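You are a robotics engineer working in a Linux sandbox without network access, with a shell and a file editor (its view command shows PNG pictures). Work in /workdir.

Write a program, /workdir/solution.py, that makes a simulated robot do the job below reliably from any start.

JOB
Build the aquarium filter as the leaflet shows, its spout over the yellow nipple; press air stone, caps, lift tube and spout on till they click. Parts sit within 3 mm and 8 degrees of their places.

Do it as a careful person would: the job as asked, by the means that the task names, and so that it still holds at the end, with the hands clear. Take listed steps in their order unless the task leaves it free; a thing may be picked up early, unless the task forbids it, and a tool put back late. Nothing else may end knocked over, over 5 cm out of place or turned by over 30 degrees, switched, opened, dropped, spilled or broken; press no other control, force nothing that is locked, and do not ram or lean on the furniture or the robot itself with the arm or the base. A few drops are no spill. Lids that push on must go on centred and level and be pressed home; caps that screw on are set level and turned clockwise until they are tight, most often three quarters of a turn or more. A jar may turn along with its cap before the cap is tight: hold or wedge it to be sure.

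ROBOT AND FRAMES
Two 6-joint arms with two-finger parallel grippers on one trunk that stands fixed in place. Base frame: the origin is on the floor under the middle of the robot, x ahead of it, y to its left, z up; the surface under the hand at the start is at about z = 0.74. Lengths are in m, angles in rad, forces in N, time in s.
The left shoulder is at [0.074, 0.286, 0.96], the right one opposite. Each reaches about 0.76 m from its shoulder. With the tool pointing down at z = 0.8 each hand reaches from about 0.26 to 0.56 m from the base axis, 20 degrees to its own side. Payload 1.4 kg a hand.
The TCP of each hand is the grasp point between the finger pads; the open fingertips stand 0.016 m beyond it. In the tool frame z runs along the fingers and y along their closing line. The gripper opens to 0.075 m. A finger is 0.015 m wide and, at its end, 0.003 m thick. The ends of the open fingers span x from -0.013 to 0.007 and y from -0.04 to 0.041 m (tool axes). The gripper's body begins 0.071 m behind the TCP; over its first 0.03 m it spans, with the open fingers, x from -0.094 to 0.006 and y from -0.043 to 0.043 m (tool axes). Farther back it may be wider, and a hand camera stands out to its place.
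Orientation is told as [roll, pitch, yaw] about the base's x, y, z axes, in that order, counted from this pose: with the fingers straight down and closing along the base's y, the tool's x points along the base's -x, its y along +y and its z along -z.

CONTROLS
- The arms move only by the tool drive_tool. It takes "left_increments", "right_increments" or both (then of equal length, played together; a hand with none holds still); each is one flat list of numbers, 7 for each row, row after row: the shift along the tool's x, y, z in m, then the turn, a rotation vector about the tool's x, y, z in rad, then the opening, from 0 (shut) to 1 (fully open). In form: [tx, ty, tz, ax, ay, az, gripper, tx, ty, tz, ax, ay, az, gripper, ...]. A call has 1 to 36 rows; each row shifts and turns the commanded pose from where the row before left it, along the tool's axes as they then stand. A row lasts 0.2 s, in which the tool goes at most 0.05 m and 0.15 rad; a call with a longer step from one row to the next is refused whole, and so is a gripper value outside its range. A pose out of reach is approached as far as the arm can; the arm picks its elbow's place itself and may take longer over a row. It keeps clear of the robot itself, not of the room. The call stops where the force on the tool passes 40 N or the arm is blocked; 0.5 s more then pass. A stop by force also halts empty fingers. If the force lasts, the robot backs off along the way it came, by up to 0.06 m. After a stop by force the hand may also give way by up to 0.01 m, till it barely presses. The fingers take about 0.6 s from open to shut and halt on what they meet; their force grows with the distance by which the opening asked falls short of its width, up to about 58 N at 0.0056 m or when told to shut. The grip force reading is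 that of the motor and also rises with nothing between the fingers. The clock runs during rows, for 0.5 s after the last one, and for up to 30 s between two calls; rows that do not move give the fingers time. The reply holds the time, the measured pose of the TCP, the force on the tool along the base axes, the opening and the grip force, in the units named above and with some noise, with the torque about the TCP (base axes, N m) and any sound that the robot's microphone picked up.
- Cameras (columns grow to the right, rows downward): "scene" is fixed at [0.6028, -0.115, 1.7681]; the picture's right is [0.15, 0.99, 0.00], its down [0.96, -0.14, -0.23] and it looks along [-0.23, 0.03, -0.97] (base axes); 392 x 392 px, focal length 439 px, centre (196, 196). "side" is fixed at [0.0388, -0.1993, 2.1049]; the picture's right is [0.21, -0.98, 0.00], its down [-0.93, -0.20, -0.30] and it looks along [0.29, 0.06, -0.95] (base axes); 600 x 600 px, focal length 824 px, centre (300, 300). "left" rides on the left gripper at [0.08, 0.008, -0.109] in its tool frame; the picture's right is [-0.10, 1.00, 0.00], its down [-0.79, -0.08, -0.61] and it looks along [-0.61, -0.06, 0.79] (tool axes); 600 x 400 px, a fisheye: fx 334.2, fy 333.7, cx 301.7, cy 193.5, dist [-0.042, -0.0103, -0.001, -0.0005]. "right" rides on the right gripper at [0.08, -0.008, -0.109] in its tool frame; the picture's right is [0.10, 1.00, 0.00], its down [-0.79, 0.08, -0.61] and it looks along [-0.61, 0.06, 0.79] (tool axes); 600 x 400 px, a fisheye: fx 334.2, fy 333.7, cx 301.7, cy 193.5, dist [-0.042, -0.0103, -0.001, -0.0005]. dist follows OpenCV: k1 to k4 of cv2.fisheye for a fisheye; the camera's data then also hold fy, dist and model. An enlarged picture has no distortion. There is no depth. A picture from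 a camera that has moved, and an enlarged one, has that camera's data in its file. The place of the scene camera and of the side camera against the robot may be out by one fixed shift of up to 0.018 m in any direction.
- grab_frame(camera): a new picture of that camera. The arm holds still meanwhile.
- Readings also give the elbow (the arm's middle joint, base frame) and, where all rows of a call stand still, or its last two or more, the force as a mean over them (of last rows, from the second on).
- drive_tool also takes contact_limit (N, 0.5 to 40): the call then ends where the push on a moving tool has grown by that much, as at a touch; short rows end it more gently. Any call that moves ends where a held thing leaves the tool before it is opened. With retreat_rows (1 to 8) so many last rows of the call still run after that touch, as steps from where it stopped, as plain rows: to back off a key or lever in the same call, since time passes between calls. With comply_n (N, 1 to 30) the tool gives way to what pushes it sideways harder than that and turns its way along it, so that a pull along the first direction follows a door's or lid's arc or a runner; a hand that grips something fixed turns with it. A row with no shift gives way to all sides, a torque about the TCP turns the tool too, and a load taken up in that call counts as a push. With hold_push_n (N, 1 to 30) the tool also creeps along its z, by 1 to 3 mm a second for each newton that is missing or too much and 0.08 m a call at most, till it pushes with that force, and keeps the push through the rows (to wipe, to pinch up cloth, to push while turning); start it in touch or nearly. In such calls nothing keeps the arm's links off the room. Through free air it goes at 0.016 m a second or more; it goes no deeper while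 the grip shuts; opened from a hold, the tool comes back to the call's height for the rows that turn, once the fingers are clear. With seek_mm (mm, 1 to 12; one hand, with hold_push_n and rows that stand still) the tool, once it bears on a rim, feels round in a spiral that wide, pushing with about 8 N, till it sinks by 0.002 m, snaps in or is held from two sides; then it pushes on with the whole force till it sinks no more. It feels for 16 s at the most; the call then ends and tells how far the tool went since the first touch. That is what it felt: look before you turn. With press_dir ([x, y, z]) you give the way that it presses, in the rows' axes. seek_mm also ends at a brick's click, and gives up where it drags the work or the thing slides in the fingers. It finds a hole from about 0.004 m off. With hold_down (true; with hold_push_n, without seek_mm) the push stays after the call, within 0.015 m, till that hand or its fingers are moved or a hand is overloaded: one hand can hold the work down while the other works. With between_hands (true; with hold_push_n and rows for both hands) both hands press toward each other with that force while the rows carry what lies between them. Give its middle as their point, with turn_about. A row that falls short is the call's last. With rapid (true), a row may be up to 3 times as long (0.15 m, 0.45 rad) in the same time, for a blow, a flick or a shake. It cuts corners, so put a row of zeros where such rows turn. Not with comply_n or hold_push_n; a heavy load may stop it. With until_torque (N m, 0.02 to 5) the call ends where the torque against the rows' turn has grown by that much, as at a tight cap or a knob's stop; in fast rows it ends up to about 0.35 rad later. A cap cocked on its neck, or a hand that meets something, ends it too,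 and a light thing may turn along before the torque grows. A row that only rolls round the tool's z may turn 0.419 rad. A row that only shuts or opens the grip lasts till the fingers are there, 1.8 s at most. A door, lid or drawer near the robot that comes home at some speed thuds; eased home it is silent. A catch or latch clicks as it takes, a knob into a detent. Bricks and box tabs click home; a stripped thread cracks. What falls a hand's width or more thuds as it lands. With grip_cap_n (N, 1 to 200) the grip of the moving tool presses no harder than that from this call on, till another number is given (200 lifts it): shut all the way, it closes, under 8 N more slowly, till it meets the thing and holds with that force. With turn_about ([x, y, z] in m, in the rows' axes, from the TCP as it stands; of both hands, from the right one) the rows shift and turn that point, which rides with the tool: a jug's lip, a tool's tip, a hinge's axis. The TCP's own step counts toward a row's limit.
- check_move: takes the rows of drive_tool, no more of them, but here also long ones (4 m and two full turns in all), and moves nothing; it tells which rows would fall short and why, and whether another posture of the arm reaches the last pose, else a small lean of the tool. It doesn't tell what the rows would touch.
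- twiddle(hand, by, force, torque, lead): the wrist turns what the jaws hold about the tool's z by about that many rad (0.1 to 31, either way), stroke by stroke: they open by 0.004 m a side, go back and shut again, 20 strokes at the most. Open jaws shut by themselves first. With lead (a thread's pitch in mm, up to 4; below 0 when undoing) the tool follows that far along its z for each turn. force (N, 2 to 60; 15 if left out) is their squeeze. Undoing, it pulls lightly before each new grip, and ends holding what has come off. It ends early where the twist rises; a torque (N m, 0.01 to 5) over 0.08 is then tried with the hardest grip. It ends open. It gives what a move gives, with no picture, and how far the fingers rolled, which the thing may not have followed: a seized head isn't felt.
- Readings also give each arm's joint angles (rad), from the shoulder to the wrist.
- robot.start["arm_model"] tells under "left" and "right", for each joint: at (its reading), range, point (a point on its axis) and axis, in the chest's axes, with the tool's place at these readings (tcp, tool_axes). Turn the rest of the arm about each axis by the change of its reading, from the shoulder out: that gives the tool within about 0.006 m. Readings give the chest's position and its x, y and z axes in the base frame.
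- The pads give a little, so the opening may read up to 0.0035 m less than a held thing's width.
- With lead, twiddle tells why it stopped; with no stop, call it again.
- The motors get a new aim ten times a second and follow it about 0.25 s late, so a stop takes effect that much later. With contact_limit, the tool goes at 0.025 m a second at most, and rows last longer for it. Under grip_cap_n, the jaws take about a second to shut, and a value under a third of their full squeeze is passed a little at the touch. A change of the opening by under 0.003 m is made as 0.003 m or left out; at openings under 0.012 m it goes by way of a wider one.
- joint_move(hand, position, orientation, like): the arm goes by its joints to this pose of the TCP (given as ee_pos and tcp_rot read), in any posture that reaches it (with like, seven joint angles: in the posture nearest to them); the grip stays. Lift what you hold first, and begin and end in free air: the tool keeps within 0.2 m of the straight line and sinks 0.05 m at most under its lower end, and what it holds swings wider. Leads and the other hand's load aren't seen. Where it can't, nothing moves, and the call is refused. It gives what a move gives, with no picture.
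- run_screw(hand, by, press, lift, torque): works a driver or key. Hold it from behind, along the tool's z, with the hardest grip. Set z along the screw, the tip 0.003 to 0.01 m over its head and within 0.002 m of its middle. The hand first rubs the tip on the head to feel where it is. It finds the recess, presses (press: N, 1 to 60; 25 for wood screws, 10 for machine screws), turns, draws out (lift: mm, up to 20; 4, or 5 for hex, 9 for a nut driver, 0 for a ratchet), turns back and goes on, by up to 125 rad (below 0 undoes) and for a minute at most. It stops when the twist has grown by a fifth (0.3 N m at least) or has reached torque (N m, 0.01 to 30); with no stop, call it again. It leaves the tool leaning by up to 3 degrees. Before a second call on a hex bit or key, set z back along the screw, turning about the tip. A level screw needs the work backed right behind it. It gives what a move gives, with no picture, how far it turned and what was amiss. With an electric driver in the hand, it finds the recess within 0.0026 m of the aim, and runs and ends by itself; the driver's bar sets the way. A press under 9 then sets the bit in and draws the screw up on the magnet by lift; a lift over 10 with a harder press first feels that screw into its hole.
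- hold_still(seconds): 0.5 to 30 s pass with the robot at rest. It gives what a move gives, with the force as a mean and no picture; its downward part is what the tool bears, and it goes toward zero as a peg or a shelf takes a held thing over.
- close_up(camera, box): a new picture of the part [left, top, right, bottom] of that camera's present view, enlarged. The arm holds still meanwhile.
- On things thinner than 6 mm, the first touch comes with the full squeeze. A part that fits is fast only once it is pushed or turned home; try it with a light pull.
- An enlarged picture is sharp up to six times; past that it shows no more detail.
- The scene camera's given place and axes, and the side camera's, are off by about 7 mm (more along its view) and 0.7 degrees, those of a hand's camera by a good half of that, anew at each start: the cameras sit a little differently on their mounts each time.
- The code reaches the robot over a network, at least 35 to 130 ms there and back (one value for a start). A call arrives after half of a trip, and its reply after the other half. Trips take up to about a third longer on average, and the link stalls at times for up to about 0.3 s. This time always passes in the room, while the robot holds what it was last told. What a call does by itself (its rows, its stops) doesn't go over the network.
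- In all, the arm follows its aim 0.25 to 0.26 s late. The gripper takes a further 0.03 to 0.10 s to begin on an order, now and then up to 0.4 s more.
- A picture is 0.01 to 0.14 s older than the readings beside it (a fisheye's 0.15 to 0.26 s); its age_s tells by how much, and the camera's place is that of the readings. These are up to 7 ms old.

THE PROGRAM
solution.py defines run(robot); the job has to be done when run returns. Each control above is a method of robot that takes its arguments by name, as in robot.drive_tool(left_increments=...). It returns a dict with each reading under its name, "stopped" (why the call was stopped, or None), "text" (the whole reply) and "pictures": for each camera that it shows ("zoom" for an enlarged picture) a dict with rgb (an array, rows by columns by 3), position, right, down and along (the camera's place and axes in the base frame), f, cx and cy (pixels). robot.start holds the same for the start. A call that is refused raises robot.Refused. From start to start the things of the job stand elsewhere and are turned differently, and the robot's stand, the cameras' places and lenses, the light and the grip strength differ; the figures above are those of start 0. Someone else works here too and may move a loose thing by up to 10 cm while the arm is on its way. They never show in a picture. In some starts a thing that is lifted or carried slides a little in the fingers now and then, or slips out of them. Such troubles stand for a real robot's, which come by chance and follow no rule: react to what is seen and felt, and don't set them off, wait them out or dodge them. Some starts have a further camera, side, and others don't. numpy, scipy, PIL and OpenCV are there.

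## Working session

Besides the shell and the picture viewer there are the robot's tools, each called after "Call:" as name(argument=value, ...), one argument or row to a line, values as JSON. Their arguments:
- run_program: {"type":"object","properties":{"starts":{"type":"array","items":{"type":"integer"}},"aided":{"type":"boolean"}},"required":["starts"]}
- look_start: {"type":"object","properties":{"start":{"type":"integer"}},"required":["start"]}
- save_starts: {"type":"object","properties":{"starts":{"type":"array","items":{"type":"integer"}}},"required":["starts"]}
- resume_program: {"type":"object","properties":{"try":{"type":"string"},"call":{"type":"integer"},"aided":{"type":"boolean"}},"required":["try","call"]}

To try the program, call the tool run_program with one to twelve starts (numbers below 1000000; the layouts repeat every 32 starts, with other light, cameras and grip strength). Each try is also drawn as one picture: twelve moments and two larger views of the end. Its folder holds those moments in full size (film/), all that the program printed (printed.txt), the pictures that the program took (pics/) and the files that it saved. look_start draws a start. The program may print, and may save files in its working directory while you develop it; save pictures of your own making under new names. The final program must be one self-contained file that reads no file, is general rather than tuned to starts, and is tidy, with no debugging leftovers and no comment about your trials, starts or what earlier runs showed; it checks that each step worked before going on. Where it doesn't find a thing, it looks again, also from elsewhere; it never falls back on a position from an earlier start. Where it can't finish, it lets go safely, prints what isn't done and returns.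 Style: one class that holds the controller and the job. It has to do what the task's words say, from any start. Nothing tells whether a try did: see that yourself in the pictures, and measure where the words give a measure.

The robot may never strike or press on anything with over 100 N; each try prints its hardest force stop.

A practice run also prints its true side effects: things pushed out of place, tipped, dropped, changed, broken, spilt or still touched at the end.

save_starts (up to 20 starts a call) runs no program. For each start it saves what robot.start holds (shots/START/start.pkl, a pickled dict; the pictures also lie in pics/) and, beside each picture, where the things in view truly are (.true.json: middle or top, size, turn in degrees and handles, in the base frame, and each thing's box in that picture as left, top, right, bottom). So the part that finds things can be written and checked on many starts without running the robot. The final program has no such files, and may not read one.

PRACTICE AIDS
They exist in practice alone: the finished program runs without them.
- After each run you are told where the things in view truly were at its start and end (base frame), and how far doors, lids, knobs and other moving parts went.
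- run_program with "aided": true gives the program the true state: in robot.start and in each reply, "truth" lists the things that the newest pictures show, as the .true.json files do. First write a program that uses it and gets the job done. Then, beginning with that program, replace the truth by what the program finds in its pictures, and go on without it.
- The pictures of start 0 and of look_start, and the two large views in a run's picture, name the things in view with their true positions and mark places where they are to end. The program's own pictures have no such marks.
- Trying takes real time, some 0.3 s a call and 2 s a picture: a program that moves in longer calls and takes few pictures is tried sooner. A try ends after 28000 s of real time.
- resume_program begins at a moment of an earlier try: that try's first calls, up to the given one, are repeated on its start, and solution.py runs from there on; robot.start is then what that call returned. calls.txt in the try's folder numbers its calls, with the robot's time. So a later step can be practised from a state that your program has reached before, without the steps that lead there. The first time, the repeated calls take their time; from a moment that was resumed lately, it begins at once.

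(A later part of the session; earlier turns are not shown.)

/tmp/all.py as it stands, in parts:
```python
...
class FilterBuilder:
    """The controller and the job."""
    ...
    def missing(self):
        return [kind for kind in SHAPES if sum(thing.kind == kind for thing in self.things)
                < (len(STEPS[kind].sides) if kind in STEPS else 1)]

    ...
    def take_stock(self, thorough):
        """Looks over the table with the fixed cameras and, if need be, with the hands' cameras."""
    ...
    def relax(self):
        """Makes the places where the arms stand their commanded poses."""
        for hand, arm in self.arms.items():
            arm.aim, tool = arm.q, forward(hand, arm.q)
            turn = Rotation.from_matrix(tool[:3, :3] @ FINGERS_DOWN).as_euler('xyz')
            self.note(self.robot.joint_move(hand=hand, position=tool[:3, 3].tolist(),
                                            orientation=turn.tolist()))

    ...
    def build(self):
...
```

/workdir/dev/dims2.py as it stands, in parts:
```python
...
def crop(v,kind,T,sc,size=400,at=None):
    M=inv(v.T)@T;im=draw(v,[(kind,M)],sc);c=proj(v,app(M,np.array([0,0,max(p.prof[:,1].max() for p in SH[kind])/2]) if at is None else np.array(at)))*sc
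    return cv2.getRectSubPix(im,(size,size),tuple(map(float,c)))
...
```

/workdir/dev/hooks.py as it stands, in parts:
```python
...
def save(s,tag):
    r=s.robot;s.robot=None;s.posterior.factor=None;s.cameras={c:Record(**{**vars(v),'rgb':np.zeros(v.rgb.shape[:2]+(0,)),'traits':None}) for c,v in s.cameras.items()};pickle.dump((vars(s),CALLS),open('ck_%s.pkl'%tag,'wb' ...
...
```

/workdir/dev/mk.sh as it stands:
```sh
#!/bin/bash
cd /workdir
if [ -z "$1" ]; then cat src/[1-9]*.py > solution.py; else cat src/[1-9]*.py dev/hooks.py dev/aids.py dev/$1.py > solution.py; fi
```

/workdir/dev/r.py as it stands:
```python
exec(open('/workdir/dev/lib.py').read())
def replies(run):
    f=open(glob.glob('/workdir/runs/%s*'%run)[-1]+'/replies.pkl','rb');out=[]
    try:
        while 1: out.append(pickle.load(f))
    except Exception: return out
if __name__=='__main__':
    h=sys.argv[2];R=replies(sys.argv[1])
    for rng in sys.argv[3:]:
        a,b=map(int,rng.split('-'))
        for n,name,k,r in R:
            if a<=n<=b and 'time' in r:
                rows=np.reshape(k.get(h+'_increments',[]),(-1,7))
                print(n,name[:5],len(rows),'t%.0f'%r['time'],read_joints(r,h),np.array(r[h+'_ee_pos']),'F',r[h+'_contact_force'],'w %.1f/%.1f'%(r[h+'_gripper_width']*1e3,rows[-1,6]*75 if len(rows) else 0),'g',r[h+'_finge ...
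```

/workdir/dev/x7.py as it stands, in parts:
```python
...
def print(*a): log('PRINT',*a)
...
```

View /workdir/runs/031_start126/film.png

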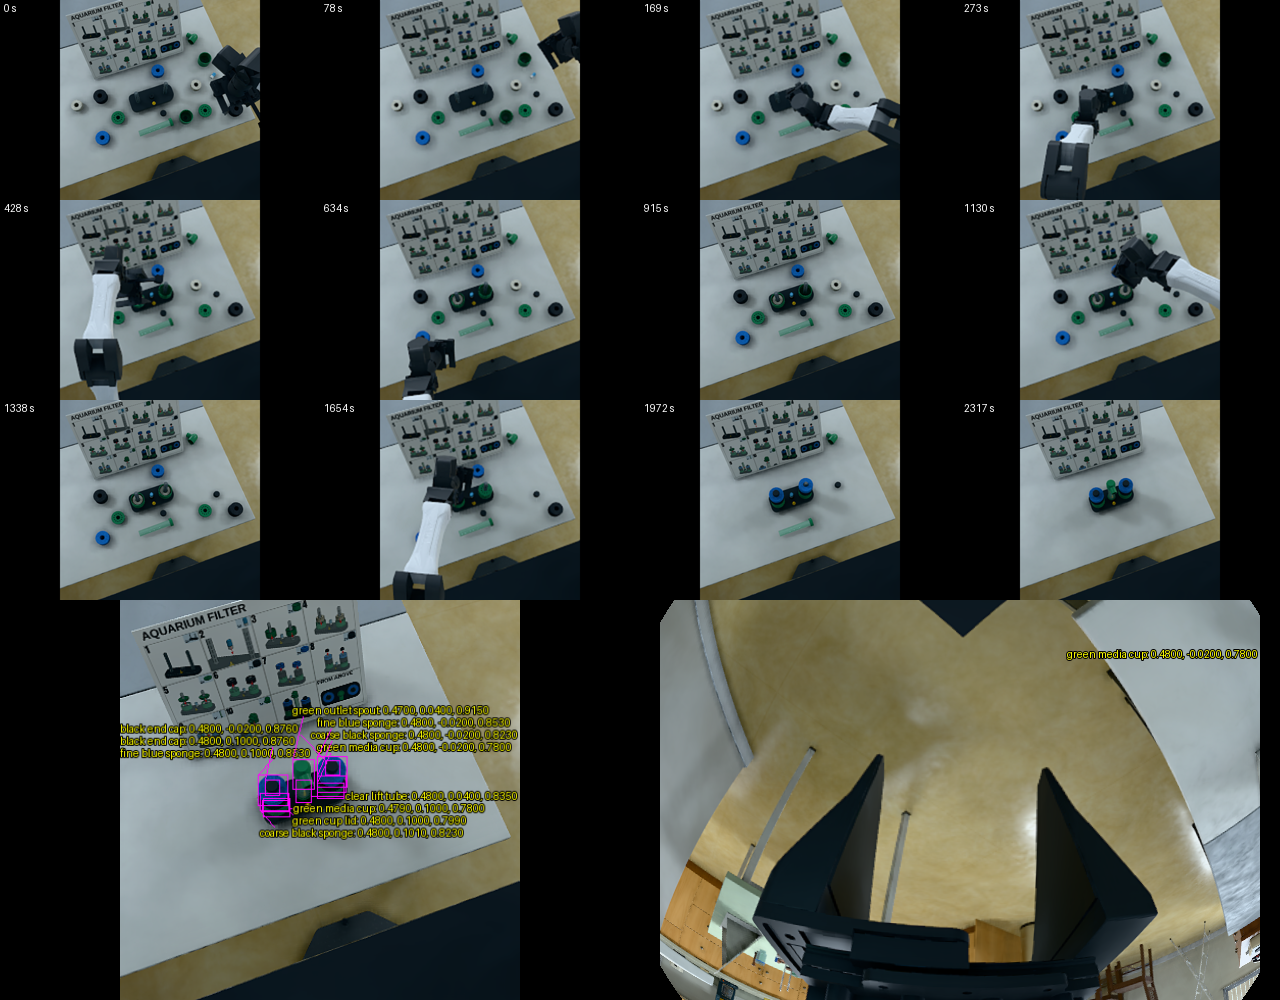

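```bash
cd /workdir && cat src/57_find.py src/40_vision.py; grep -n ATTEMPTS src/*.py
```

```text
    # ------------------------------------------------------------ finding the parts

    def missing(self):
        return [kind for kind in SHAPES if sum(thing.kind == kind for thing in self.things)
                < (len(STEPS[kind].sides) if kind in STEPS else 1)]

    def vacant(self, kind, spot):
        radius = SHAPES[kind][-1].profile[:, 0].max()
        return all(norm(self.skin(thing) - spot, axis=1).min() > 0.8 * radius
                   for thing in self.things)

    def bare_pixels(self, view):
        """Which pixels of a view show none of the known things."""
        bare = np.ones(view.rgb.shape[:2], np.float32)
        for thing in self.things:
            for body in SHAPES[thing.kind]:
                pixels = pixels_of(view, moved(self.pose(thing), surface([body], 0.01)))
                cv2.fillConvexPoly(bare, cv2.convexHull(np.int32(pixels.round())), 0)
        return bare

    def candidate(self, views, kind, pose):
        """Fits a part that seems to rest at a pose to the first view, and rates it in all."""
        fits = []
        for view in views:
            pose = fits[0].pose if fits else pose
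            hold = tether(pose, resting_spread(pose, MM if fits else 2 * MM, 0.05),
                          moved(pose, middle_of(SHAPES[kind][-1])))
            fit = self.fit(view, Record(kind=kind, hand=None), pose, np.linalg.inv(hold))
            fits += [fit] if fit else []
        return Record(kind=kind, pose=fits[0].pose if fits else pose, rating=mean_rating(fits))

    def candidates(self, views, kind):
        """The poses at which a part of this kind may be, as each of the sharpest views has it."""
        spots, found = colour_spots(views, kind)[:60], []
        shown = np.transpose([self.in_sight(view, spots) for view in views])
        spots = [(spot, list(itertools.compress(views, seen))) for spot, seen in zip(spots, shown)
                 if seen.any() and self.vacant(kind, spot)]
        for spot, showing in spots[:7]:
            showing.sort(key=lambda view: norm(view.pose[:3, 3] - spot) / view.focal[0])
            for i, view in enumerate(showing[:3]):
                for pose, likelihood in likely_poses(view, kind, spot):
                    found.append(self.candidate(showing[i:5] + showing[:i], kind, pose))
                    found[-1].rating *= likelihood
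        return found

    def discover(self, views):
        """Adds the missing parts that the views show, the plainest first."""
        count, kinds = len(self.things), self.missing()
        for view in views:
            view.bare = self.bare_pixels(view)
        found = [one for kind in (['base'] if 'base' in kinds else kinds)
                 for one in self.candidates(views, kind) if one.rating > FAIR_RATING]
        for one in sorted(found, key=lambda one: -one.rating):
            middle = moved(one.pose, middle_of(SHAPES[one.kind][-1]))
            if one.kind in self.missing() and self.vacant(one.kind, middle):
                self.add_thing(one.kind, one.pose)
                self.leaflet = self.leaflet or leaflet_near(views, one.pose @ shift(0.16, 0, 0))
        if self.missing() and len(self.things) > count:
            self.discover(views)

    def account(self, views, all_round=False):
        """Drops the things that the views don't bear out, and adds those that they show.

        Views from all round tell like parts apart best, so with them all parts are named anew.
        """
        self.review(views)
        for thing in self.loose():
            fits = fits_of(views, [thing])
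            if all_round or (fits and mean_rating(fits) < FAIR_RATING):
                self.forget(thing)
        if self.missing():
            self.discover(views)
            self.review(views)
        if all_round and self.leaflet:
            self.leaflet = leaflet_near(views, self.leaflet.guess)

    def find_filter(self, view):
        """Finds the base with all that is built on it, after it has been shifted."""
        pose = self.pose(self.base)
        edges = moved_edges(inverse(pose), self.all_edges(view, self.assembly()))
        grids = np.array([nudged(pose @ frame(rz(angle)), np.eye(3)[:2], (30, 30), 4 * MM)
                          for angle in np.linspace(-1.4, 1.4, 29)])
        scores = np.array([outline_scores(view, poses, edges, 4 * MM) for poses in grids])
        self.lay(self.base, grids.reshape(-1, 4, 4)[scores.argmax()], 5 * MM)
        self.review([view, view])

    def review(self, views):
        for view in views:
            self.aim_view(view)
            self.observe(view, self.things)

    def forget(self, thing):
        self.things = self.others(thing)
        self.placed = {seat: other for seat, other in self.placed.items() if other is not thing}

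    def take_stock(self, thorough):
        """Looks over the table with the fixed cameras and, if need be, with the hands' cameras."""
        for hand in SIDE:
            self.park(hand)
        views = [self.mosaic(camera) for camera in self.fixed_cameras]
        for view in views:
            if self.leaflet and view.link.index[0] in self.registered:
                self.review([view])
            else:
                self.register(view)
                self.registered.add(view.link.index[0])
            if support(view, *self.assembly()) < POOR_MATCH:
                self.find_filter(view)
        if not thorough:
            self.account(views)
        faint = any(0 < mean_rating(fits_of(views, [one])) < GOOD_RATING for one in self.loose())
        if thorough or faint or self.missing():
            self.account(views + self.survey('left') + self.survey('right'), all_round=True)
        self.sum_up()

# ---------------------------------------------------------------- pictures

# Each colour's range of log(green / red), log(blue / green) and brightness, with the table as
# white, and how softly each of the three ends.
PALETTE = np.float32([
    [(0.28, -0.62, -9.0), (9.0, -0.09, 9.0), (0.14, 0.07, 1.0)],
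    [(0.30, 0.35, -9.0), (9.0, 9.0, 9.0), (0.15, 0.10, 1.0)],
    [(-0.14, -0.20, -9.0), (0.38, 0.24, 0.45), (0.10, 0.08, 0.25)],
    [(-0.35, -9.0, 0.25), (-0.05, -0.70, 9.0), (0.06, 0.30, 0.10)],
    [(-0.12, -0.28, 0.30), (0.00, -0.025, 9.0), (0.04, 0.03, 0.20)],
    [(0.15, 0.10, 0.30), (1.10, 0.36, 9.0), (0.12, 0.08, 0.15)],
    [(-0.08, -0.07, 0.40), (0.10, 0.07, 9.0), (0.06, 0.05, 0.20)],
    [(0.09, -0.20, 0.42), (0.40, -0.015, 9.0), (0.06, 0.04, 0.20)],
    [(-0.05, -0.08, -9.0), (0.50, 0.22, 0.60), (0.08, 0.06, 0.25)]])
GOOD_MATCH, FAIR_MATCH, POOR_MATCH, NO_MATCH = 0.47, 0.36, 0.27, 0.15
GOOD_RATING, FAIR_RATING = 0.33, 0.22
FAILED_FIT = (ValueError, ArithmeticError, cv2.error)
CELL = 3 * MM
GROUND = np.stack(np.broadcast_arrays(np.arange(0.15, 0.9, CELL)[:, None],
                                      np.arange(-0.62, 0.62, CELL), TABLE), -1)


def make_view(picture):
    u, _, v = np.linalg.svd(np.column_stack([picture['right'], picture['down'], picture['along']]))
    return Record(rgb=np.float32(picture['rgb']), pose=frame(u @ v, picture['position']),
                  focal=np.array([picture['f'], picture.get('fy', picture['f'])], float),
                  centre=np.array([picture['cx'], picture['cy']]) - 0.5, lens=picture.get('dist'),
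                  fits={})


def bent(lens, angle):
    s = angle * angle
    return angle * (1 + s * (lens[0] + s * (lens[1] + s * (lens[2] + s * lens[3]))))


def project(view, points):
    """Pixels of points that are given in the camera's frame."""
    if view.lens is None:
        return points[..., :2] / np.maximum(points[..., 2:], MM) * view.focal + view.centre
    radius = norm(points[..., :2], axis=-1, keepdims=True) + 1e-12
    angle = np.minimum(np.arctan2(radius, points[..., 2:]), 1.5)
    return points[..., :2] * bent(view.lens, angle) / radius * view.focal + view.centre


def pixels_of(view, points):
    return project(view, moved(inverse(view.pose), points))


def in_picture(view, pixels, margin=4):
    size = np.array(view.rgb.shape[1::-1])
    return ((pixels > margin) & (pixels < size - 1 - margin)).all(-1)


def sample(image, pixels):
    return cv2.remap(image, np.float32(pixels), None, cv2.INTER_LINEAR,
                     borderMode=cv2.BORDER_REPLICATE)


def edge_lines(view, seen, edges):
    """Pixels and outward normals of edge points, for their part's pose in the camera's frame."""
    points = moved(seen, edges['at'])
    pixels = project(view, points)
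    along, out = (project(view, points + 1e-4 * edges[field] @ seen[:3, :3].T) - pixels
                  for field in ('along', 'out'))
    normals = along[:, ::-1] * (1, -1) / (norm(along, axis=1)[:, None] + 1e-12)
    return pixels, normals * np.where((normals * out).sum(1) < 0, -1, 1)[:, None]


def cross_sections(image, pixels, normals, reach):
    """The colours along each normal, from -reach to reach pixels."""
    lines = pixels[:, None] + np.arange(-reach, reach + 1.0)[:, None] * normals[:, None]
    aside = (normals[:, ::-1] * (1.2, -1.2))[:, None]
    return (sample(image, lines - aside) + sample(image, lines) + sample(image, lines + aside)) / 3


def table_colour(view):
    """The commonest pale colour where the table should be."""
    pixels = pixels_of(view, GROUND[40:160:2, 90:-90:2])
    colours = sample(view.rgb, pixels)[in_picture(view, pixels)] + 1
    pale = colours[colours.min(1) > 0.68 * colours.max(1)]
    pale = pale[pale.mean(1) > 0.65 * np.percentile(pale.mean(1), 90)]
    return np.median(pale, 0) - 1


def colour_traits(rgb):
    soft = cv2.GaussianBlur(rgb, (0, 0), 0.9)
    red, green, blue = cv2.split(soft + 0.1)
    return cv2.merge([np.log(green / red), np.log(blue / green), soft.max(2)])


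def likeness(traits, colours):
    """How well traits suit colours, from 0 to 1."""
    low, high, soft = np.moveaxis(PALETTE[colours], -2, 0)
    inside = np.minimum(traits - low, high - traits) / soft
    least = np.minimum(np.minimum(inside[..., 0], inside[..., 1]), inside[..., 2])
    return np.clip(least + 0.5, 0, 1)


def outline_scores(view, poses, edges, gap, most=90):
    """How well the picture shows the outline at each of the poses, to within the gap."""
    edges = edges[edges['outline']]
    edges = edges[::len(edges) // most + 1]
    seen = np.float32(inverse(view.pose) @ poses)
    inner, outer = (project(view, np.float32(edges['at'] + side * gap * edges['out'])
                            @ seen[:, :3, :3].transpose(0, 2, 1) + seen[:, None, :3, 3])
                    for side in (-1, 1))
    contrast = np.minimum(norm(sample(view.rgb, inner) - sample(view.rgb, outer), axis=2) / 0.3, 1)
    within, beyond = (likeness(sample(view.traits, pixels), edges['colour'])
                      for pixels in (inner, outer))
    return ((0.1 + 0.9 * within) * contrast * (1 - 0.6 * beyond)).mean(1)


def nearest_edges(view, edges, pixels, normals, width):
    """For each edge point: how far off the picture's edge is, how clear, and its colour's fit."""
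    reach = int(2 * width + 3)
    colours = cross_sections(view.rgb, pixels, normals, reach)
    change = norm(gaussian_filter1d(colours, 0.9, axis=1, order=1, mode='nearest'), axis=2)
    before, here, after = change[:, :-2], change[:, 1:-1], change[:, 2:]
    peak = (here > before) & (here >= after)
    offset = np.arange(1 - reach, reach) + np.where(
        peak, (before - after) / (2 * (before - 2 * here + after) - 1e-9), 0)
    grain = 0.012 + 0.02 * colours[:, 1:-1].mean(2)
    clear = peak * (here ** 2 / (here ** 2 + grain ** 2)) ** 2 * np.exp(-(offset / width) ** 2 / 2)
    inner = pixels[:, None] + (offset[..., None] - 2.2) * normals[:, None]
    suits = likeness(sample(view.traits, inner), edges['colour'][:, None])
    best = np.arange(len(edges)), (clear * (0.25 + suits)).argmax(1)
    return offset[best], clear[best], suits[best]


def fit_edges(view, pose, edges, hold, doubt):
    """Moves a part's pose, on a tether, till its edges lie on the picture's.

    The fit tells what the edges alone say: gain @ twist = want, for a twist of the pose 'seen'.
    """
    start = seen = inverse(view.pose) @ pose
    scale = view.focal[0] / norm(moved(seen, edges['at'].mean(0)))
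    fine = max(1.0, 0.25 * MM * scale)
    for width in [*np.geomspace(max(doubt * scale, 1.5 * fine), fine, 7), fine, fine]:
        pixels, normals = edge_lines(view, seen, edges)
        offset, clear, suits = nearest_edges(view, edges, pixels, normals, width)
        nearby = project(view, moved(seen, edges['at'] + 1e-5 * np.eye(3)[:, None]))
        pull = ((nearby - pixels) * normals).sum(2).T / 1e-5
        slope = np.column_stack([pull, np.cross(edges['at'], pull), edges['outline']])
        weight = clear * (0.3 + 0.7 * suits) * np.where(edges['outline'], 1, 0.4) / width ** 2
        normal, right = slope.T @ (weight[:, None] * slope), slope.T @ (weight * offset)
        halo = normal[:6, 6] / (normal[6, 6] + 0.3 ** -2)
        normal, right = normal[:6, :6] - np.outer(halo, normal[6, :6]), right[:6] - halo * right[6]
        step = np.linalg.solve(normal + hold, right - hold @ untwist(inverse(start) @ seen))
        seen = seen @ twist(step)
    floor = np.linalg.inv(tether(np.eye(4), [0.1 * MM + 0.1 / scale] * 3 + [0.002] * 3,
                                 edges['at'].mean(0)))
    soften = np.linalg.inv(np.eye(6) + normal @ floor)
    gain = np.linalg.cholesky(soften @ normal + 1e-3 * np.eye(6)).T
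    want = np.linalg.solve(gain.T, soften @ (right - normal @ step))
    rating, match = fit_marks(view, edges, pixels, 3 * fine * normals, clear, suits)
    return Record(pose=view.pose @ seen, seen=seen, gain=gain, want=want, rating=rating,
                  match=match)


def fit_marks(view, edges, pixels, outward, clear, suits):
    """How plainly a fitted part stands out from its background, and how well it matches.

    The match makes little of an outline that is lost against a background of its own colour.
    """
    flanks, outline = sample(view.traits, [pixels - outward, pixels + outward]), edges['outline']
    within, beyond = likeness(flanks, edges['colour'])
    rating = ((clear * (0.1 + 0.9 * suits) * (1 - 0.6 * beyond))[outline].mean()
              * (0.85 + 0.3 * (clear[~outline] - 0.4).sum() / outline.sum()))
    matches = clear * np.where(outline, 0.3 + 0.7 * suits, np.maximum(suits, beyond))
    weights = np.where(outline, 1 - 0.7 * within * beyond * (1 - clear), clear)
    return rating, np.average(matches, weights=weights)


def colour_spots(views, kind):
    """Places over the table that have a part's colour in about its size, the plainest first."""
    body = SHAPES[kind][-1]
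    ground = GROUND + moved(RESTS[kind][-1][0], middle_of(body))[2] * UP - TABLE * UP
    own, pale, count = 0, 0, 0.01
    for view in views:
        pixels = pixels_of(view, ground)
        inside, traits = in_picture(view, pixels), sample(view.traits, pixels)
        own += inside * sample(view.bare, pixels) * likeness(traits, body.colour)
        pale += inside * likeness(traits, WHITE)
        count += inside
    size = body.profile[:, 0].max() / CELL
    near, far = (cv2.GaussianBlur(own / count, (0, 0), scale * size) for scale in (0.7, 1.6))
    spots = (near - far) * (cv2.blur(pale / count, (45, 45)) > 0.1)
    peaks = (spots > 0.05) & (spots == cv2.dilate(spots, np.ones((9, 9))))
    return ground[peaks][np.argsort(-spots[peaks])]


def edges_of(view, kind, pose, pixels=4):
    eye = moved(inverse(pose), view.pose[:3, 3])
    return shape_edges(SHAPES[kind], eye, pixels * norm(eye) / view.focal[0])


def best_of(view, kind, grids, gap):
    """From grids of equally turned poses, the best pose of each of the three best grids."""
    trials = []
    for poses in grids:
        scores = outline_scores(view, poses, edges_of(view, kind, poses[len(poses) // 2]), gap, 60)
        trials.append(Record(cost=-scores.max(), pose=poses[scores.argmax()]))
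    return [trial.pose for trial in sorted(trials, key=COST)[:3] if trial.cost < -0.1]


def likely_poses(view, kind, spot):
    """For each way to rest, the poses near a spot that suit the view best, and its likelihood."""
    found, body = [], SHAPES[kind][-1]
    step = min(body.profile[:, 0].max() / 4, 3 * MM)
    for rest, turns, likelihood in RESTS[kind]:
        grids = []
        for angle in np.arange(turns) * 2 * np.pi / turns:
            pose = frame(rz(angle)) @ rest
            pose[:2, 3] += (spot - moved(pose, middle_of(body)))[:2]
            grids.append(nudged(pose, rz(angle).T[:2], (20 if kind == 'lift tube' else 5, 5), step))
        found += [(pose, likelihood) for pose in best_of(view, kind, grids, 0.9 * step)]
    return found


def page_scores(view, poses, gap):
    """How well the picture shows the leaflet's figures at each of the poses, to within the gap."""
    seen, ways = np.float32(inverse(view.pose) @ poses), np.vstack([np.eye(2), -np.eye(2)])
    inner, outer = (
        project(view, np.float32(np.vstack(FIGURES[:, :2] + (FIGURES[:, 2:] + side * gap)
                                           * ways[:, None]) @ PAGE)
                @ seen[:, :3, :3].transpose(0, 2, 1) + seen[:, None, :3, 3]) for side in (-1, 1))
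    ink, paper = (sample(view.rgb, pixels)[..., 0] + 0.1 for pixels in (inner, outer))
    return (np.clip(np.log(paper / ink), -1, 1) * in_picture(view, inner)).sum(1)


def leaflet_near(views, guess):
    """The leaflet that the views show near a pose, as a convex body and as points on it."""
    pose = guess
    for step, counts, turns in ((6 * MM, (9, 15), 6), (2 * MM, (4, 4), 4)):
        poses = np.vstack([nudged(pose @ frame(rz(4 * step * turn)), np.eye(3)[:2], counts, step)
                           for turn in range(-turns, turns + 1)])
        pose = poses[sum(page_scores(view, poses, step + 2 * MM) for view in views).argmax()]
    corners = moved(pose, STAND)
    face = np.linspace(np.linspace(*corners[:2], 30), np.linspace(*corners[2:4], 30), 40)
    return Record(guess=guess, planes=hull_planes(corners) - (0, 0, 0, 3 * MM),
                  points=np.vstack([*face, *np.linspace(corners[:2], corners[6:], 20)]))


def fits_of(views, things):
    return [view.fits[id(thing)] for view in views for thing in things if id(thing) in view.fits]


def support(view, *things):
    """How well a view shows things just where the estimate has them; NaN if they are hidden."""
    fits = fits_of([view], things)
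    matches = [fit.match * (1 if fit.strain < 40 else 0.35) for fit in fits]
    shares = [fit.share for fit in fits]
    return np.average(matches, weights=shares) if sum(shares) > 0.25 else np.nan


def mean_rating(fits):
    return sum(fit.rating * fit.share for fit in fits) / (sum(fit.share for fit in fits) + 0.2)

src/35_job.py:46:ATTEMPTS = 12
src/80_build.py:253:        for _ in range(ATTEMPTS):
```

```bash
cd /workdir && cat dev/replay.py dev/t_stock.py dev/hooks.py dev/x7.py; ls dev; python3 - <<'E'
from PIL import Image, ImageDraw
import glob
rows=[]
for s in (128,134,136):
    fs=sorted(glob.glob(f'runs/031_start{s}/film/*.png'))
    print(s,[f.split('/')[-1] for f in fs], Image.open(fs[0]).size)
    rows.append([(s,f) for f in (fs[4],fs[5],fs[6],fs[-1])])
W=392
out=Image.new('RGB',(4*W,3*W))
for r,row in enumerate(rows):
    for c,(s,f) in enumerate(row):
        im=Image.open(f).convert('RGB').resize((W,W)); ImageDraw.Draw(im).text((4,4),f'{s} {f.split("/")[-1]}',fill=(255,0,255)); out.paste(im,(c*W,r*W))
out.save('pics/rings031.png')
E
```

```text
__name__='x'
exec(open('/workdir/dev/r.py').read())
class Done(BaseException): pass
class Replay:
    class Refused(Exception): pass
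    def __init__(s,run,first,last=1e9):
        s.dir=glob.glob('/workdir/runs/%s*'%run)[-1];s.R=replies(run);s.i=first;s.last=last
        files=sorted([f for f in glob.glob(s.dir+'/pics/*.png') if '/000_' not in f],key=lambda f:int(os.path.basename(f).split('_')[0]))
        s.files=dict(zip([n for n,_,_,r in s.R if r['pictures']],files))
    def __getattr__(s,name):
        def f(**k):
            if s.i>=s.last: raise Done
            n,nm,kk,r=s.R[s.i];s.i+=1;assert nm==name,(n,nm,name)
            return {**r,'pictures':{c:{**p,'rgb':cv2.imread(s.files[n])[...,::-1]} for c,p in r['pictures'].items()}}
        return f
def restore(run,tag,last=1e9):
    B=FilterBuilder.__new__(FilterBuilder);d,c=pickle.load(open(glob.glob('/workdir/runs/%s*'%run)[-1]+'/ck_%s.pkl'%tag,'rb'));vars(B).update(d);B.robot=Replay(run,c[0],last);return B
exec(open('/workdir/dev/replay.py').read())
import copy
def stocked(run):
    """state just before the first all-round account"""
    f='/tmp/st_%s.pkl'%run
    if os.path.exists(f):
        B=FilterBuilder.__new__(FilterBuilder);d,V=pickle.load(open(f,'rb'));vars(B).update(d)
        for v in V: v.rgb=np.float32(v.rgb);v.traits=colour_traits(v.rgb)
        return B,V
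    R=Replay(run,0);R.start={**R.R[0][3],'pictures':{k['camera']:0 for n,nm,k,r in R.R[:45] if 'camera' in k}}
    B=FilterBuilder(R);B.relax();got=[]
    def acc(views,all_round=False): got.append(views);raise Done
    B.account=acc
    try: B.take_stock(True)
    except Done: pass
    del B.account;B.robot=None
    for v in got[0]: v.traits=None;v.rgb=np.float16(v.rgb);v.bare=None
    pickle.dump((vars(B),got[0]),open(f,'wb'));return stocked(run)

import pickle,time,glob,json,os,traceback
np.set_printoptions(precision=1,suppress=True,linewidth=190)
LOG=open('log.txt','w');REPL=open('replies.pkl','wb');T0=time.time();CALLS=[0,0]
import builtins
def log(*a): builtins.print('[%d p%d %.0fs]'%(CALLS[0],CALLS[1],time.time()-T0),*a,file=LOG,flush=True)
class Spy:
    def __init__(s,r): s.r=r;s.start=r.start;s.Refused=r.Refused;s.truth=r.start.get('truth');s.last=r.start
    def __getattr__(s,n):
        def f(**k):
            r=getattr(s.r,n)(**k);CALLS[0]+=1;CALLS[1]+=bool(r.get('pictures'))
            pickle.dump((CALLS[0],n,k,{**r,'truth':None,'pictures':{c:{a:b for a,b in p.items() if a!='rgb'} for c,p in (r.get('pictures') or {}).items()}}),REPL);REPL.flush()
            if r.get('truth'): s.truth=r['truth']
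            if 'time' in r: s.last=r
            ex=[l for l in r['text'].split('\n') if not l.startswith(('left_','right_','time','chest','left joints','right joints','stops so far'))]
            if r.get('stopped') or ex and not r.get('pictures'): log('   TEXT',n,r.get('stopped'),ex)
            return r
        return f
def wrap(name):
    old=getattr(FilterBuilder,name)
    def deco(f): setattr(FilterBuilder,name,lambda s,*a,**k:f(s,lambda:old(s,*a,**k),*a,**k))
    return deco
@wrap('look')
def _(s,go,camera,points=None,**k):
    A=s.tool(camera) if camera in SIDE else np.eye(4);v=go()
    if v is None: log('look',camera,'none');return v
    d=((s.tool(camera) if camera in SIDE else A)-A)[:3,3]*1e3
    log('look',camera,d,' '.join('%s%s:%.2f/%.0f%%/%.0f'%('*' if t.hand else '+' if t.built else '',t.kind[:4],f.match,f.share*100,f.strain) for t in s.things for f in [v.fits.get(id(t))] if f and (t.hand or t is s.base or f.match<.5 or f.strain>25 or points is not None and not t.built)))
    cv2.imwrite('v%03d.jpg'%CALLS[1],draw(v,[(t.kind,s.pose(t)) for t in s.things],1,190));return v
@wrap('settle')
def _(s,go,*a,**k):
    n=CALLS[0];r=go();log('  settle tol %.1f miss %.1f in %d'%(a[2]*1e3,r*1e3,CALLS[0]-n));return r
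def save(s,tag):
    r=s.robot;s.robot=None;s.posterior.factor=None;s.cameras={c:Record(**{**vars(v),'rgb':np.zeros(v.rgb.shape[:2]+(0,)),'traits':None}) for c,v in s.cameras.items()};pickle.dump((vars(s),CALLS),open('ck_%s.pkl'%tag,'wb'));s.robot=r;log('CHECKPOINT',tag)
def load(robot,path):
    s=FilterBuilder.__new__(FilterBuilder);d,c=pickle.load(open(path,'rb'));vars(s).update(d);CALLS[:]=c;s.robot=robot;return s
def rel_truth(s,kind):
    s.robot.grab_frame(camera='scene');L=fix_truth(s.robot.truth);b=np.array([t for t in L if 'base' in t['name']][0]['centre']);b[2]=.74
    return [((np.array(t['centre'])-b)*1e3,t['tilt'],t['foot_top_z']) for t in L if NAMES[t['name']]==kind and norm((t['centre']-b)[:2])<.075],b*1e3
VIEWS=open('views.pkl','wb');KEEP=[True]
@wrap('prepared')
def _(s,go,camera,picture):
    if KEEP[0]: pickle.dump((camera,{**picture,'rgb':cv2.imencode('.png',np.uint8(np.round(picture['rgb'])))[1]},{h:(a.q,a.heading,a.opening) for h,a in s.arms.items()}),VIEWS);VIEWS.flush()
    return go()
RESUME=None
def P(s,t): return (s.pose(t)[:3,3]-(0,0,TABLE))*1e3
def REL(s,t): return (inverse(s.pose(s.base))@s.pose(t))[:3,3]*1e3
def print(*a): log('PRINT',*a)
@wrap('plan')
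def _(s,go,thing,side,aside=False):
    t=time.time();m=go()
    if m.cost<np.inf: log('PLAN',thing.kind,side,P(s,thing),'cost %.1f'%m.cost,m.take.hand,'seat' if m.goal.seated else 'RELAY %s'%(m.goal.pose[:3,3]*1e3),'tilts',np.degrees(np.arccos([-m.take.tool[2,2],-m.leave.tool[2,2]])),'fall',m.leave.fall,'w %.1f/%.1f'%(m.take.grip.width*1e3,m.take.grip.cost),'%.1fs'%(time.time()-t))
    else: log('PLAN',thing.kind,side,P(s,thing),'NONE')
    return m
@wrap('lean')
def _(s,go,hand,point,force,*a,**k):
    r=go();t=s.held(hand);log('  lean %.0f'%force,REL(s,t) if t else '','F',s.robot.last[hand+'_contact_force'],'clicks',s.clicks);return r
@wrap('lower')
def _(s,go,thing,side,height):
    a=REL(s,thing);r=go();log('  lower',thing.kind,a,'->',REL(s,thing),'tilt',np.degrees(s.pose(thing)[:2,2]),'over %.1f'%(s.over_seat(thing,side)*1e3),r);return r
@wrap('grasp')
def _(s,go,thing,way):
    r=go();log('  grasp',thing.kind,way.hand,'w %.1f'%(s.arms[way.hand].opening*1e3));return r
@wrap('inspect')
def _(s,go,thing,side,*a,**k):
    r=go();log('INSPECT',thing.kind,side,REL(s,thing),r);return r
@wrap('take_stock')
def _(s,go,*a,**k):
    log('STOCK',a,k);r=go();KEEP[0]=False;log('STOCK done; missing',s.missing(),' '.join('%s%s'%(t.kind,P(s,t).round()) for t in s.things if not t.built));return r
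@wrap('mosaic')
def _(s,go,camera):
    v=go();cv2.imwrite('m%03d_%s.jpg'%(CALLS[1],camera),draw(v,[(t.kind,s.pose(t)) for t in s.things],1,190));return v
@wrap('persist')
def _(s,go,action,*a,**k):
    if a and not(RESUME and a==s.at): s.at=a;s.sum_up();save(s,a[0][:5].replace(' ','')+str(a[1]))
    return go()
def run(robot):
    robot=Spy(robot)
    if int(robot.start['pictures']['scene']['rgb'].sum())%3==0: robot.start={**robot.start,'pictures':{c:p for c,p in robot.start['pictures'].items() if c!='side'}};log('PRINT NOSIDE')
    try:
        if RESUME:
            B=load(robot,RESUME)
            seats=[(kind,side) for kind,step in STEPS.items() for side in step.sides]
            for seat in seats[seats.index(B.at):][:COUNT]:
                B.clicks=0
                if not B.persist(B.build_in,*seat): break
            B.persist(B.withdraw)
        else: FilterBuilder(robot).build()
    except Exception: log(traceback.format_exc());builtins.print('EXCEPTION')
    log('END')
COUNT=99
@wrap('tamp')
def _(s,go,thing,side): log('TAMP',thing.kind,side);return go()
for nm in ('best_hook','askew_pinch'):
  @wrap(nm)
  def _(s,go,thing):
    w=go();log('MAKESHIFT',thing.kind,P(s,thing),'%.1f'%w.cost,*((w.hand,s.joints_for(w.hand,w.tool)*100) if w.cost<np.inf else ()));return w
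@wrap('check_nozzle')
def _(s,go,thing,view):
    A=s.pose(thing);m=support(view,thing);go();d=np.degrees(untwist(inverse(A)@s.pose(thing))[5])
    if abs(d)>1: log('NOZZLE %.1f'%d,m,support(view,thing))
aids.py
campose.py
col1.py
col2.py
dims.py
dims2.py
dims3.py
drift.py
dump.py
ed.py
errfit.py
errfit2.py
fixedposes.pkl
geo.py
geo2.py
grip1.py
grip2.py
hooks.py
k1.py
kin0.py
kin1.py
leaf.py
lg.sh
lib.py
lint.py
looks_020_start66.pkl
looks_020_start67.pkl
looks_020_start68.pkl
looks_020_start69.pkl
looks_020_start70.pkl
looks_020_start71.pkl
looks_020_start73.pkl
match_66.pkl
mis.sh
mk.sh
mont.py
plot.py
probe.pkl
r.py
replay.py
snap.py
summ.py
t_disc.py
t_err.py
t_err2.py
t_err3.py
t_err4.py
t_est.py
t_far.py
t_find.py
t_lay.py
t_leaf0.py
t_match.py
t_plan.py
t_plan2.py
t_plan3.py
t_plan4.py
t_stock.py
t_views.py
v.py
vc.py
x1.py
x2.py
x3.py
x4.py
x5.py
x6.py
x7.py
128 ['00_0s.png', '01_49s.png', '02_85s.png', '03_144s.png', '04_185s.png', '05_237s.png', '06_328s.png', '07_409s.png', '08_513s.png', '09_639s.png', '10_834s.png', '11_983s.png'] (640, 400)
134 ['00_0s.png', '01_46s.png', '02_92s.png', '03_163s.png', '04_212s.png', '05_302s.png', '06_371s.png', '07_510s.png', '08_620s.png', '09_781s.png', '10_1089s.png', '11_1196s.png'] (640, 400)
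136 ['00_0s.png', '01_52s.png', '02_84s.png', '03_158s.png', '04_202s.png', '05_260s.png', '06_334s.png', '07_434s.png', '08_536s.png', '09_712s.png', '10_878s.png', '11_1059s.png'] (640, 400)
```

```bash
cd /workdir && python3 - <<'E'
from PIL import Image, ImageDraw
import glob
out=Image.new('RGB',(4*400,3*400))
for r,s in enumerate((128,134,136)):
    fs=sorted(glob.glob(f'runs/031_start{s}/film/*.png'))
    for c,f in enumerate((fs[0],fs[7],fs[8],fs[-1])):
        im=Image.open(f).convert('RGB').crop((120,0,520,400)); ImageDraw.Draw(im).text((4,4),f'{s} {f.split("/")[-1]}',fill=(255,0,255)); out.paste(im,(c*400,r*400))
out.save('pics/rings031.png')
E
cat runs/031_start126/pics/030_left.json 2>/dev/null | head -40; ls runs/031_start126/pics | grep png | sed -n 25,50p
```

```text
026_zoom.png
027_zoom.png
028_zoom.png
029_zoom.png
032_left.png
034_left.png
037_left.png
039_left.png
042_left.png
044_left.png
047_left.png
051_right.png
054_right.png
057_right.png
059_right.png
062_right.png
064_right.png
067_right.png
072_right.png
075_zoom.png
088_zoom.png
091_right.png
092_zoom.png
096_zoom.png
099_left.png
1001_zoom.png
```

View /workdir/pics/rings031.png

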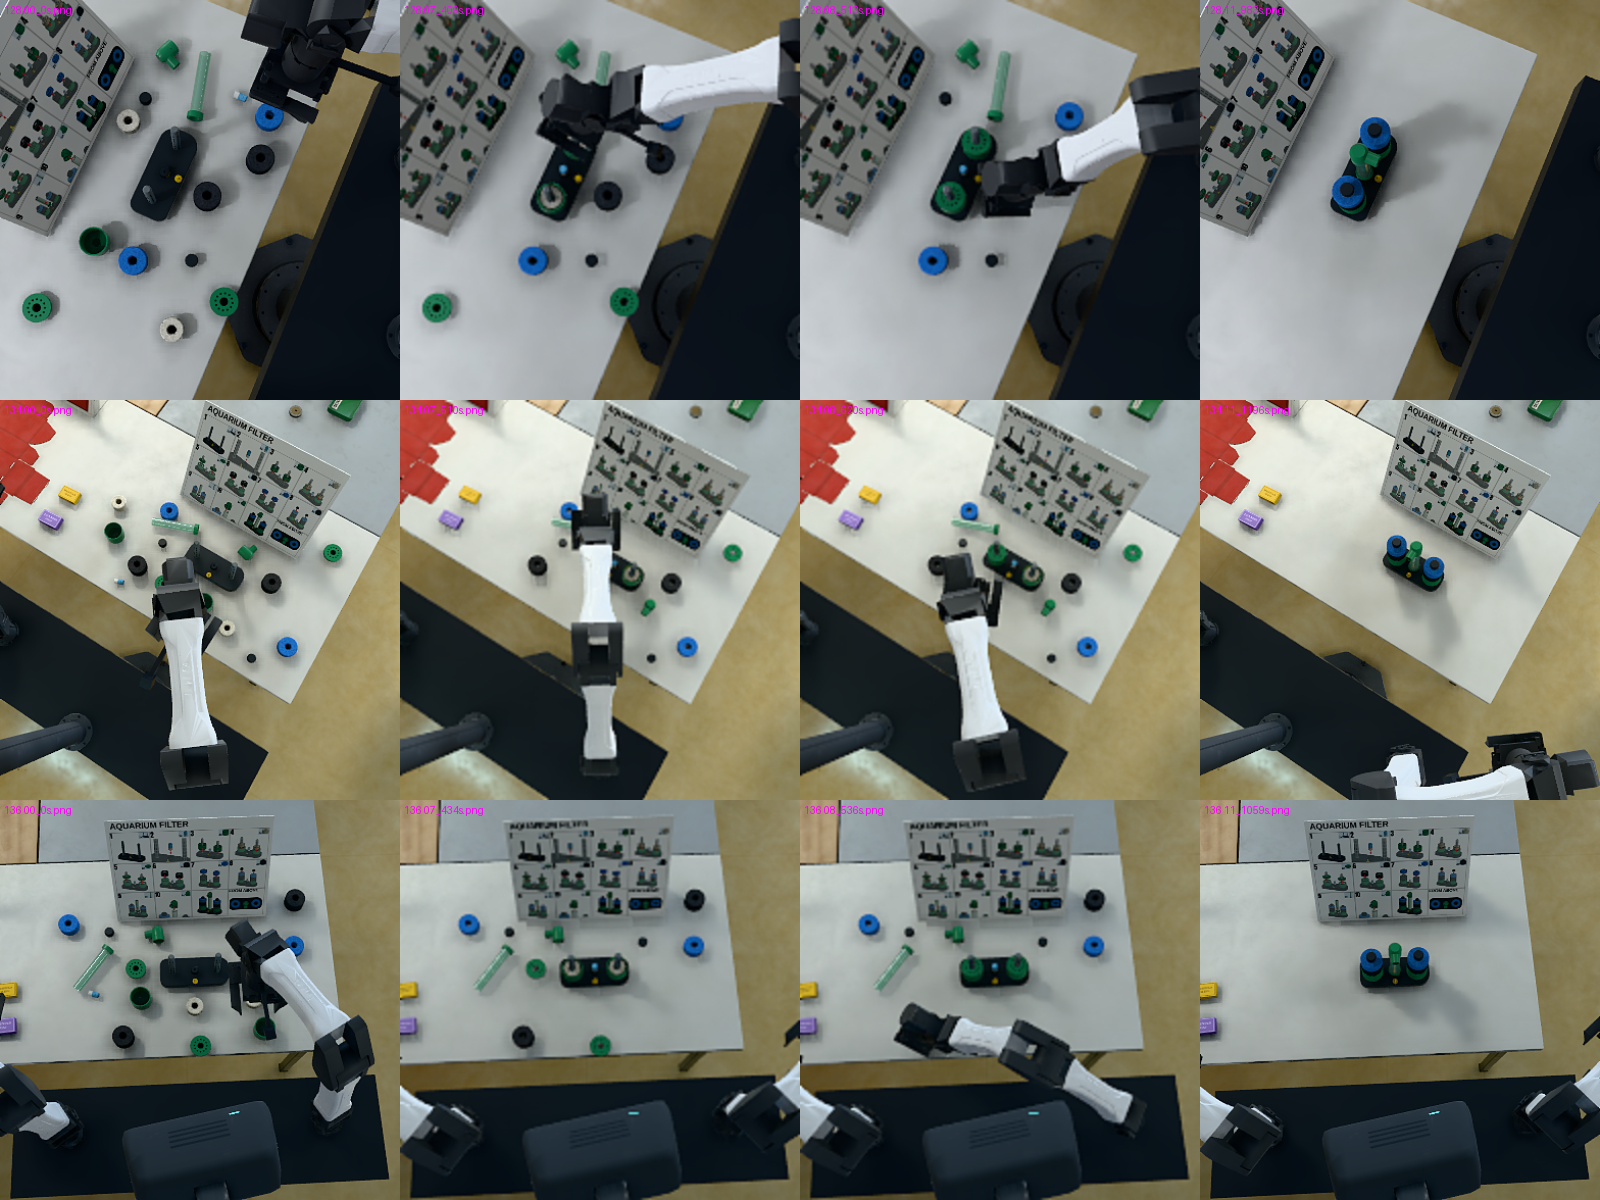

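```bash
cd /workdir && cat dev/r.py dev/t_find.py | head -80; cat /tmp/s.py 2>/dev/null; python3 - <<'E'
s=open('/workdir/dev/x7.py').read()
import re
lines=[l for l in s.split('\n') if 'NOSIDE' not in l]
s='\n'.join(lines).replace("else: FilterBuilder(robot).build()","else: B=FilterBuilder(robot);B.relax();B.take_stock(True);builtins.print('missing',B.missing())")
open('/workdir/dev/x8.py','w').write(s)
E
dev/mk.sh x8
```

```text
exec(open('/workdir/dev/lib.py').read())
def replies(run):
    f=open(glob.glob('/workdir/runs/%s*'%run)[-1]+'/replies.pkl','rb');out=[]
    try:
        while 1: out.append(pickle.load(f))
    except Exception: return out
if __name__=='__main__':
    h=sys.argv[2];R=replies(sys.argv[1])
    for rng in sys.argv[3:]:
        a,b=map(int,rng.split('-'))
        for n,name,k,r in R:
            if a<=n<=b and 'time' in r:
                rows=np.reshape(k.get(h+'_increments',[]),(-1,7))
                print(n,name[:5],len(rows),'t%.0f'%r['time'],read_joints(r,h),np.array(r[h+'_ee_pos']),'F',r[h+'_contact_force'],'w %.1f/%.1f'%(r[h+'_gripper_width']*1e3,rows[-1,6]*75 if len(rows) else 0),'g',r[h+'_finger_force'],(r['stopped'] or '')[:60])
__name__='x'
exec(open('/workdir/dev/t_views.py').read())
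def views_of(B,d,which=lambda c,i:True):
    for i,(c,p,a) in enumerate(raw(d)):
        for h,(q,hd,o) in a.items(): B.arms[h].q,B.arms[h].heading,B.arms[h].opening=q,hd,o
        if c in SIDE: B.arms[c].slack=None
        first=c not in B.cameras;v=B.prepared(c,p);v.name=c
        if c in SIDE or not first: yield v
def judge(kind,P,truth):
    best=(9,9)
    for k,T in truth:
        if k==kind:
            m=middle_of(SHAPES[k][-1]);a=np.arccos(np.clip(P[:3,2]@T[:3,2],-1,1)) if k not in('spout','base') else norm(untwist(inverse(P)@T)[3:])
            if ODD and k in('lift tube','air stone','spout'): a=abs(P[2,2]-T[2,2])
            best=min(best,(norm(moved(P,m)-moved(T,m)),a))
    return best
if sys.argv[0].endswith('t_find.py'):
  ims=[]
  for d in sys.argv[2:]:
    start,truth=pickle.load(open(d+'/truth.pkl','rb'));B=FilterBuilder(Record(start=start));G=views_of(B,d);V=[next(G)];t0=time.time();C=[]
    ODD=int(d.split('start')[1])%32 in(20,26,27);old=B.candidates
    def cand(views,kind): r=old(views,kind);C.extend(r);return r
    B.candidates=cand;B.discover(V)
    if sys.argv[1]=='2':
        B.register(V[0])
        for v in G: B.register(v);V.append(v)
        for v in V: B.aim_view(v);B.observe(v,B.things)
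        for v in V: B.aim_view(v)
        B.things=[];C.clear();t0=time.time();B.discover(V)
    D=dict(truth)['base']@inverse(B.pose(B.base));ok=lambda k,P:(lambda e:e[0]<.02 and e[1]<.3)(judge(k,D@P,truth))
    far=lambda c:B.vacant(c.kind,moved(c.pose,middle_of(SHAPES[c.kind][-1])))
    print(d[-2:],'%.0fs'%(time.time()-t0),B.missing(),[(t.kind,np.round(judge(t.kind,D@B.pose(t),truth),3)) for t in B.things if not ok(t.kind,B.pose(t))],
      ' '.join('%s %s/%.0f/%.0f'%(k[:4],','.join('%.0f'%(100*r) for r in sorted({c.rating for c in C if c.kind==k and ok(k,c.pose)})[::-1][:2]),*(100*max([0]+[c.rating for c in C if c.kind==k and not ok(k,c.pose) and far(c)==f]) for f in(0,1))) for k in SHAPES),flush=True)
    for c in [c for c in C if not ok(c.kind,c.pose) and far(c) and c.rating>.3]+[Record(kind=t.kind,pose=B.pose(t),rating=0) for t in B.things if not ok(t.kind,B.pose(t))]+[c for c in C if ok(c.kind,c.pose) and c.rating<.35 and c.kind!='base']:
        p=pixels_of(V[0],c.pose[:3,3]);im=cv2.getRectSubPix(draw(V[0],[(c.kind,c.pose)],1,190),(140,140),tuple(p));cv2.putText(im,'%s %s %.2f'%(d[-2:],c.kind[:4],c.rating),(2,12),0,.4,(0,0,255));ims.append(im)
  if ims: mont(ims,'/tmp/m.jpg',10)
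exec(open('/workdir/dev/t_stock.py').read())
for run in sys.argv[1:]:
    B,V=stocked(run);O=restore(run,'airs0');B.account(V,True)
    L=open(glob.glob('/workdir/runs/%s*'%run)[-1]+'/log.txt').read().split('STOCK done')[1].split('\n')[0]
    import re
    old=[(k.strip(),np.array(v.split(),float)/1e3) for k,v in re.findall(r'([a-z ]+)\[([-\d. ]+)\]',L)]
    bad=[(x.kind,B.pose(x)[:3,3],B.pose(x)[:3,2]) for x in B.loose() if not any(k==x.kind and norm(p+TABLE*UP-B.pose(x)[:3,3])<.009 for k,p in old)]
    low=sorted((round(mean_rating(fits_of(V,[x])),2),x.kind[:4]) for x in B.loose())[:2];lf=sorted((round(mean_rating(fits_of(V[:-14],[x])),2),x.kind[:4]) for x in B.loose())[:2]
    print(run,len(V)-14,'missing',B.missing(),'changed',bad,*['%.2f %s'%a for a in low+lf],flush=True);os.remove('/tmp/st_%s.pkl'%run)
```

Call:
run_program(
  starts=[126],
  aided=true,
)

```text
start 126: the program ran to its end; ended at 98 s after 58 calls; force stops 0; side effects: none; picture: runs/032_start126/film.png
truly, at the start (base frame, m): green media cup middle [0.351, -0.067, 0.758], turned 173.0 degrees; ceramic filter ring middle [0.549, 0.348, 0.752], turned -132.0 degrees; green cup lid middle [0.444, 0.201, 0.747], turned 102.0 degrees; coarse black sponge middle [0.553, 0.244, 0.757], turned -30.0 degrees; fine blue sponge middle [0.382, 0.284, 0.752], turned 74.0 degrees; green media cup middle [0.569, -0.239, 0.758], turned 113.0 degrees; ceramic filter ring middle [0.469, -0.159, 0.752], turned -105.0 degrees; green cup lid middle [0.352, -0.155, 0.747], turned 59.0 degrees; coarse black sponge middle [0.313, -0.276, 0.757], turned 177.0 degrees; fine blue sponge middle [0.586, -0.025, 0.752], turned 111.0 degrees; black end cap middle [0.4, 0.015, 0.748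], turned 94.0 degrees; black end cap middle [0.404, -0.231, 0.748], turned 146.0 degrees; blue air stone middle [0.489, -0.25, 0.747], turned 120.0 degrees; clear lift tube middle [0.351, 0.066, 0.755], turned 91.0 degrees; green outlet spout middle [0.691, -0.225, 0.755], turned 35.0 degrees; lavender soap middle [0.35, 0.555, 0.75], turned -86.0 degrees
truly, at the end (base frame, m): green media cup middle [0.351, -0.067, 0.758], turned 173.0 degrees; ceramic filter ring middle [0.549, 0.348, 0.752], turned -132.0 degrees; green cup lid middle [0.444, 0.201, 0.747], turned 102.0 degrees; coarse black sponge middle [0.553, 0.244, 0.757], turned -30.0 degrees; fine blue sponge middle [0.382, 0.284, 0.752], turned 74.0 degrees; green media cup middle [0.569, -0.239, 0.758], turned 113.0 degrees; ceramic filter ring middle [0.469, -0.159, 0.752], turned -105.0 degrees; green cup lid middle [0.352, -0.155, 0.747], turned 59.0 degrees; coarse black sponge middle [0.313, -0.276, 0.757], turned 177.0 degrees; fine blue sponge middle [0.586, -0.025, 0.752], turned 111.0 degrees; black end cap middle [0.4, 0.015, 0.748], turned 94.0 degrees; black end cap middle [0.404, -0.231, 0.748], turned 146.0 degrees; blue air stone middle [0.489, -0.25, 0.747], turned 120.0 degrees; clear lift tube middle [0.351, 0.066, 0.755], turned 91.0 degrees; green outlet spout middle [0.691, -0.225, 0.755], turned 35.0 degrees; lavender soap middle [0.35, 0.555, 0.75], turned -86.0 degrees
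missing []
```

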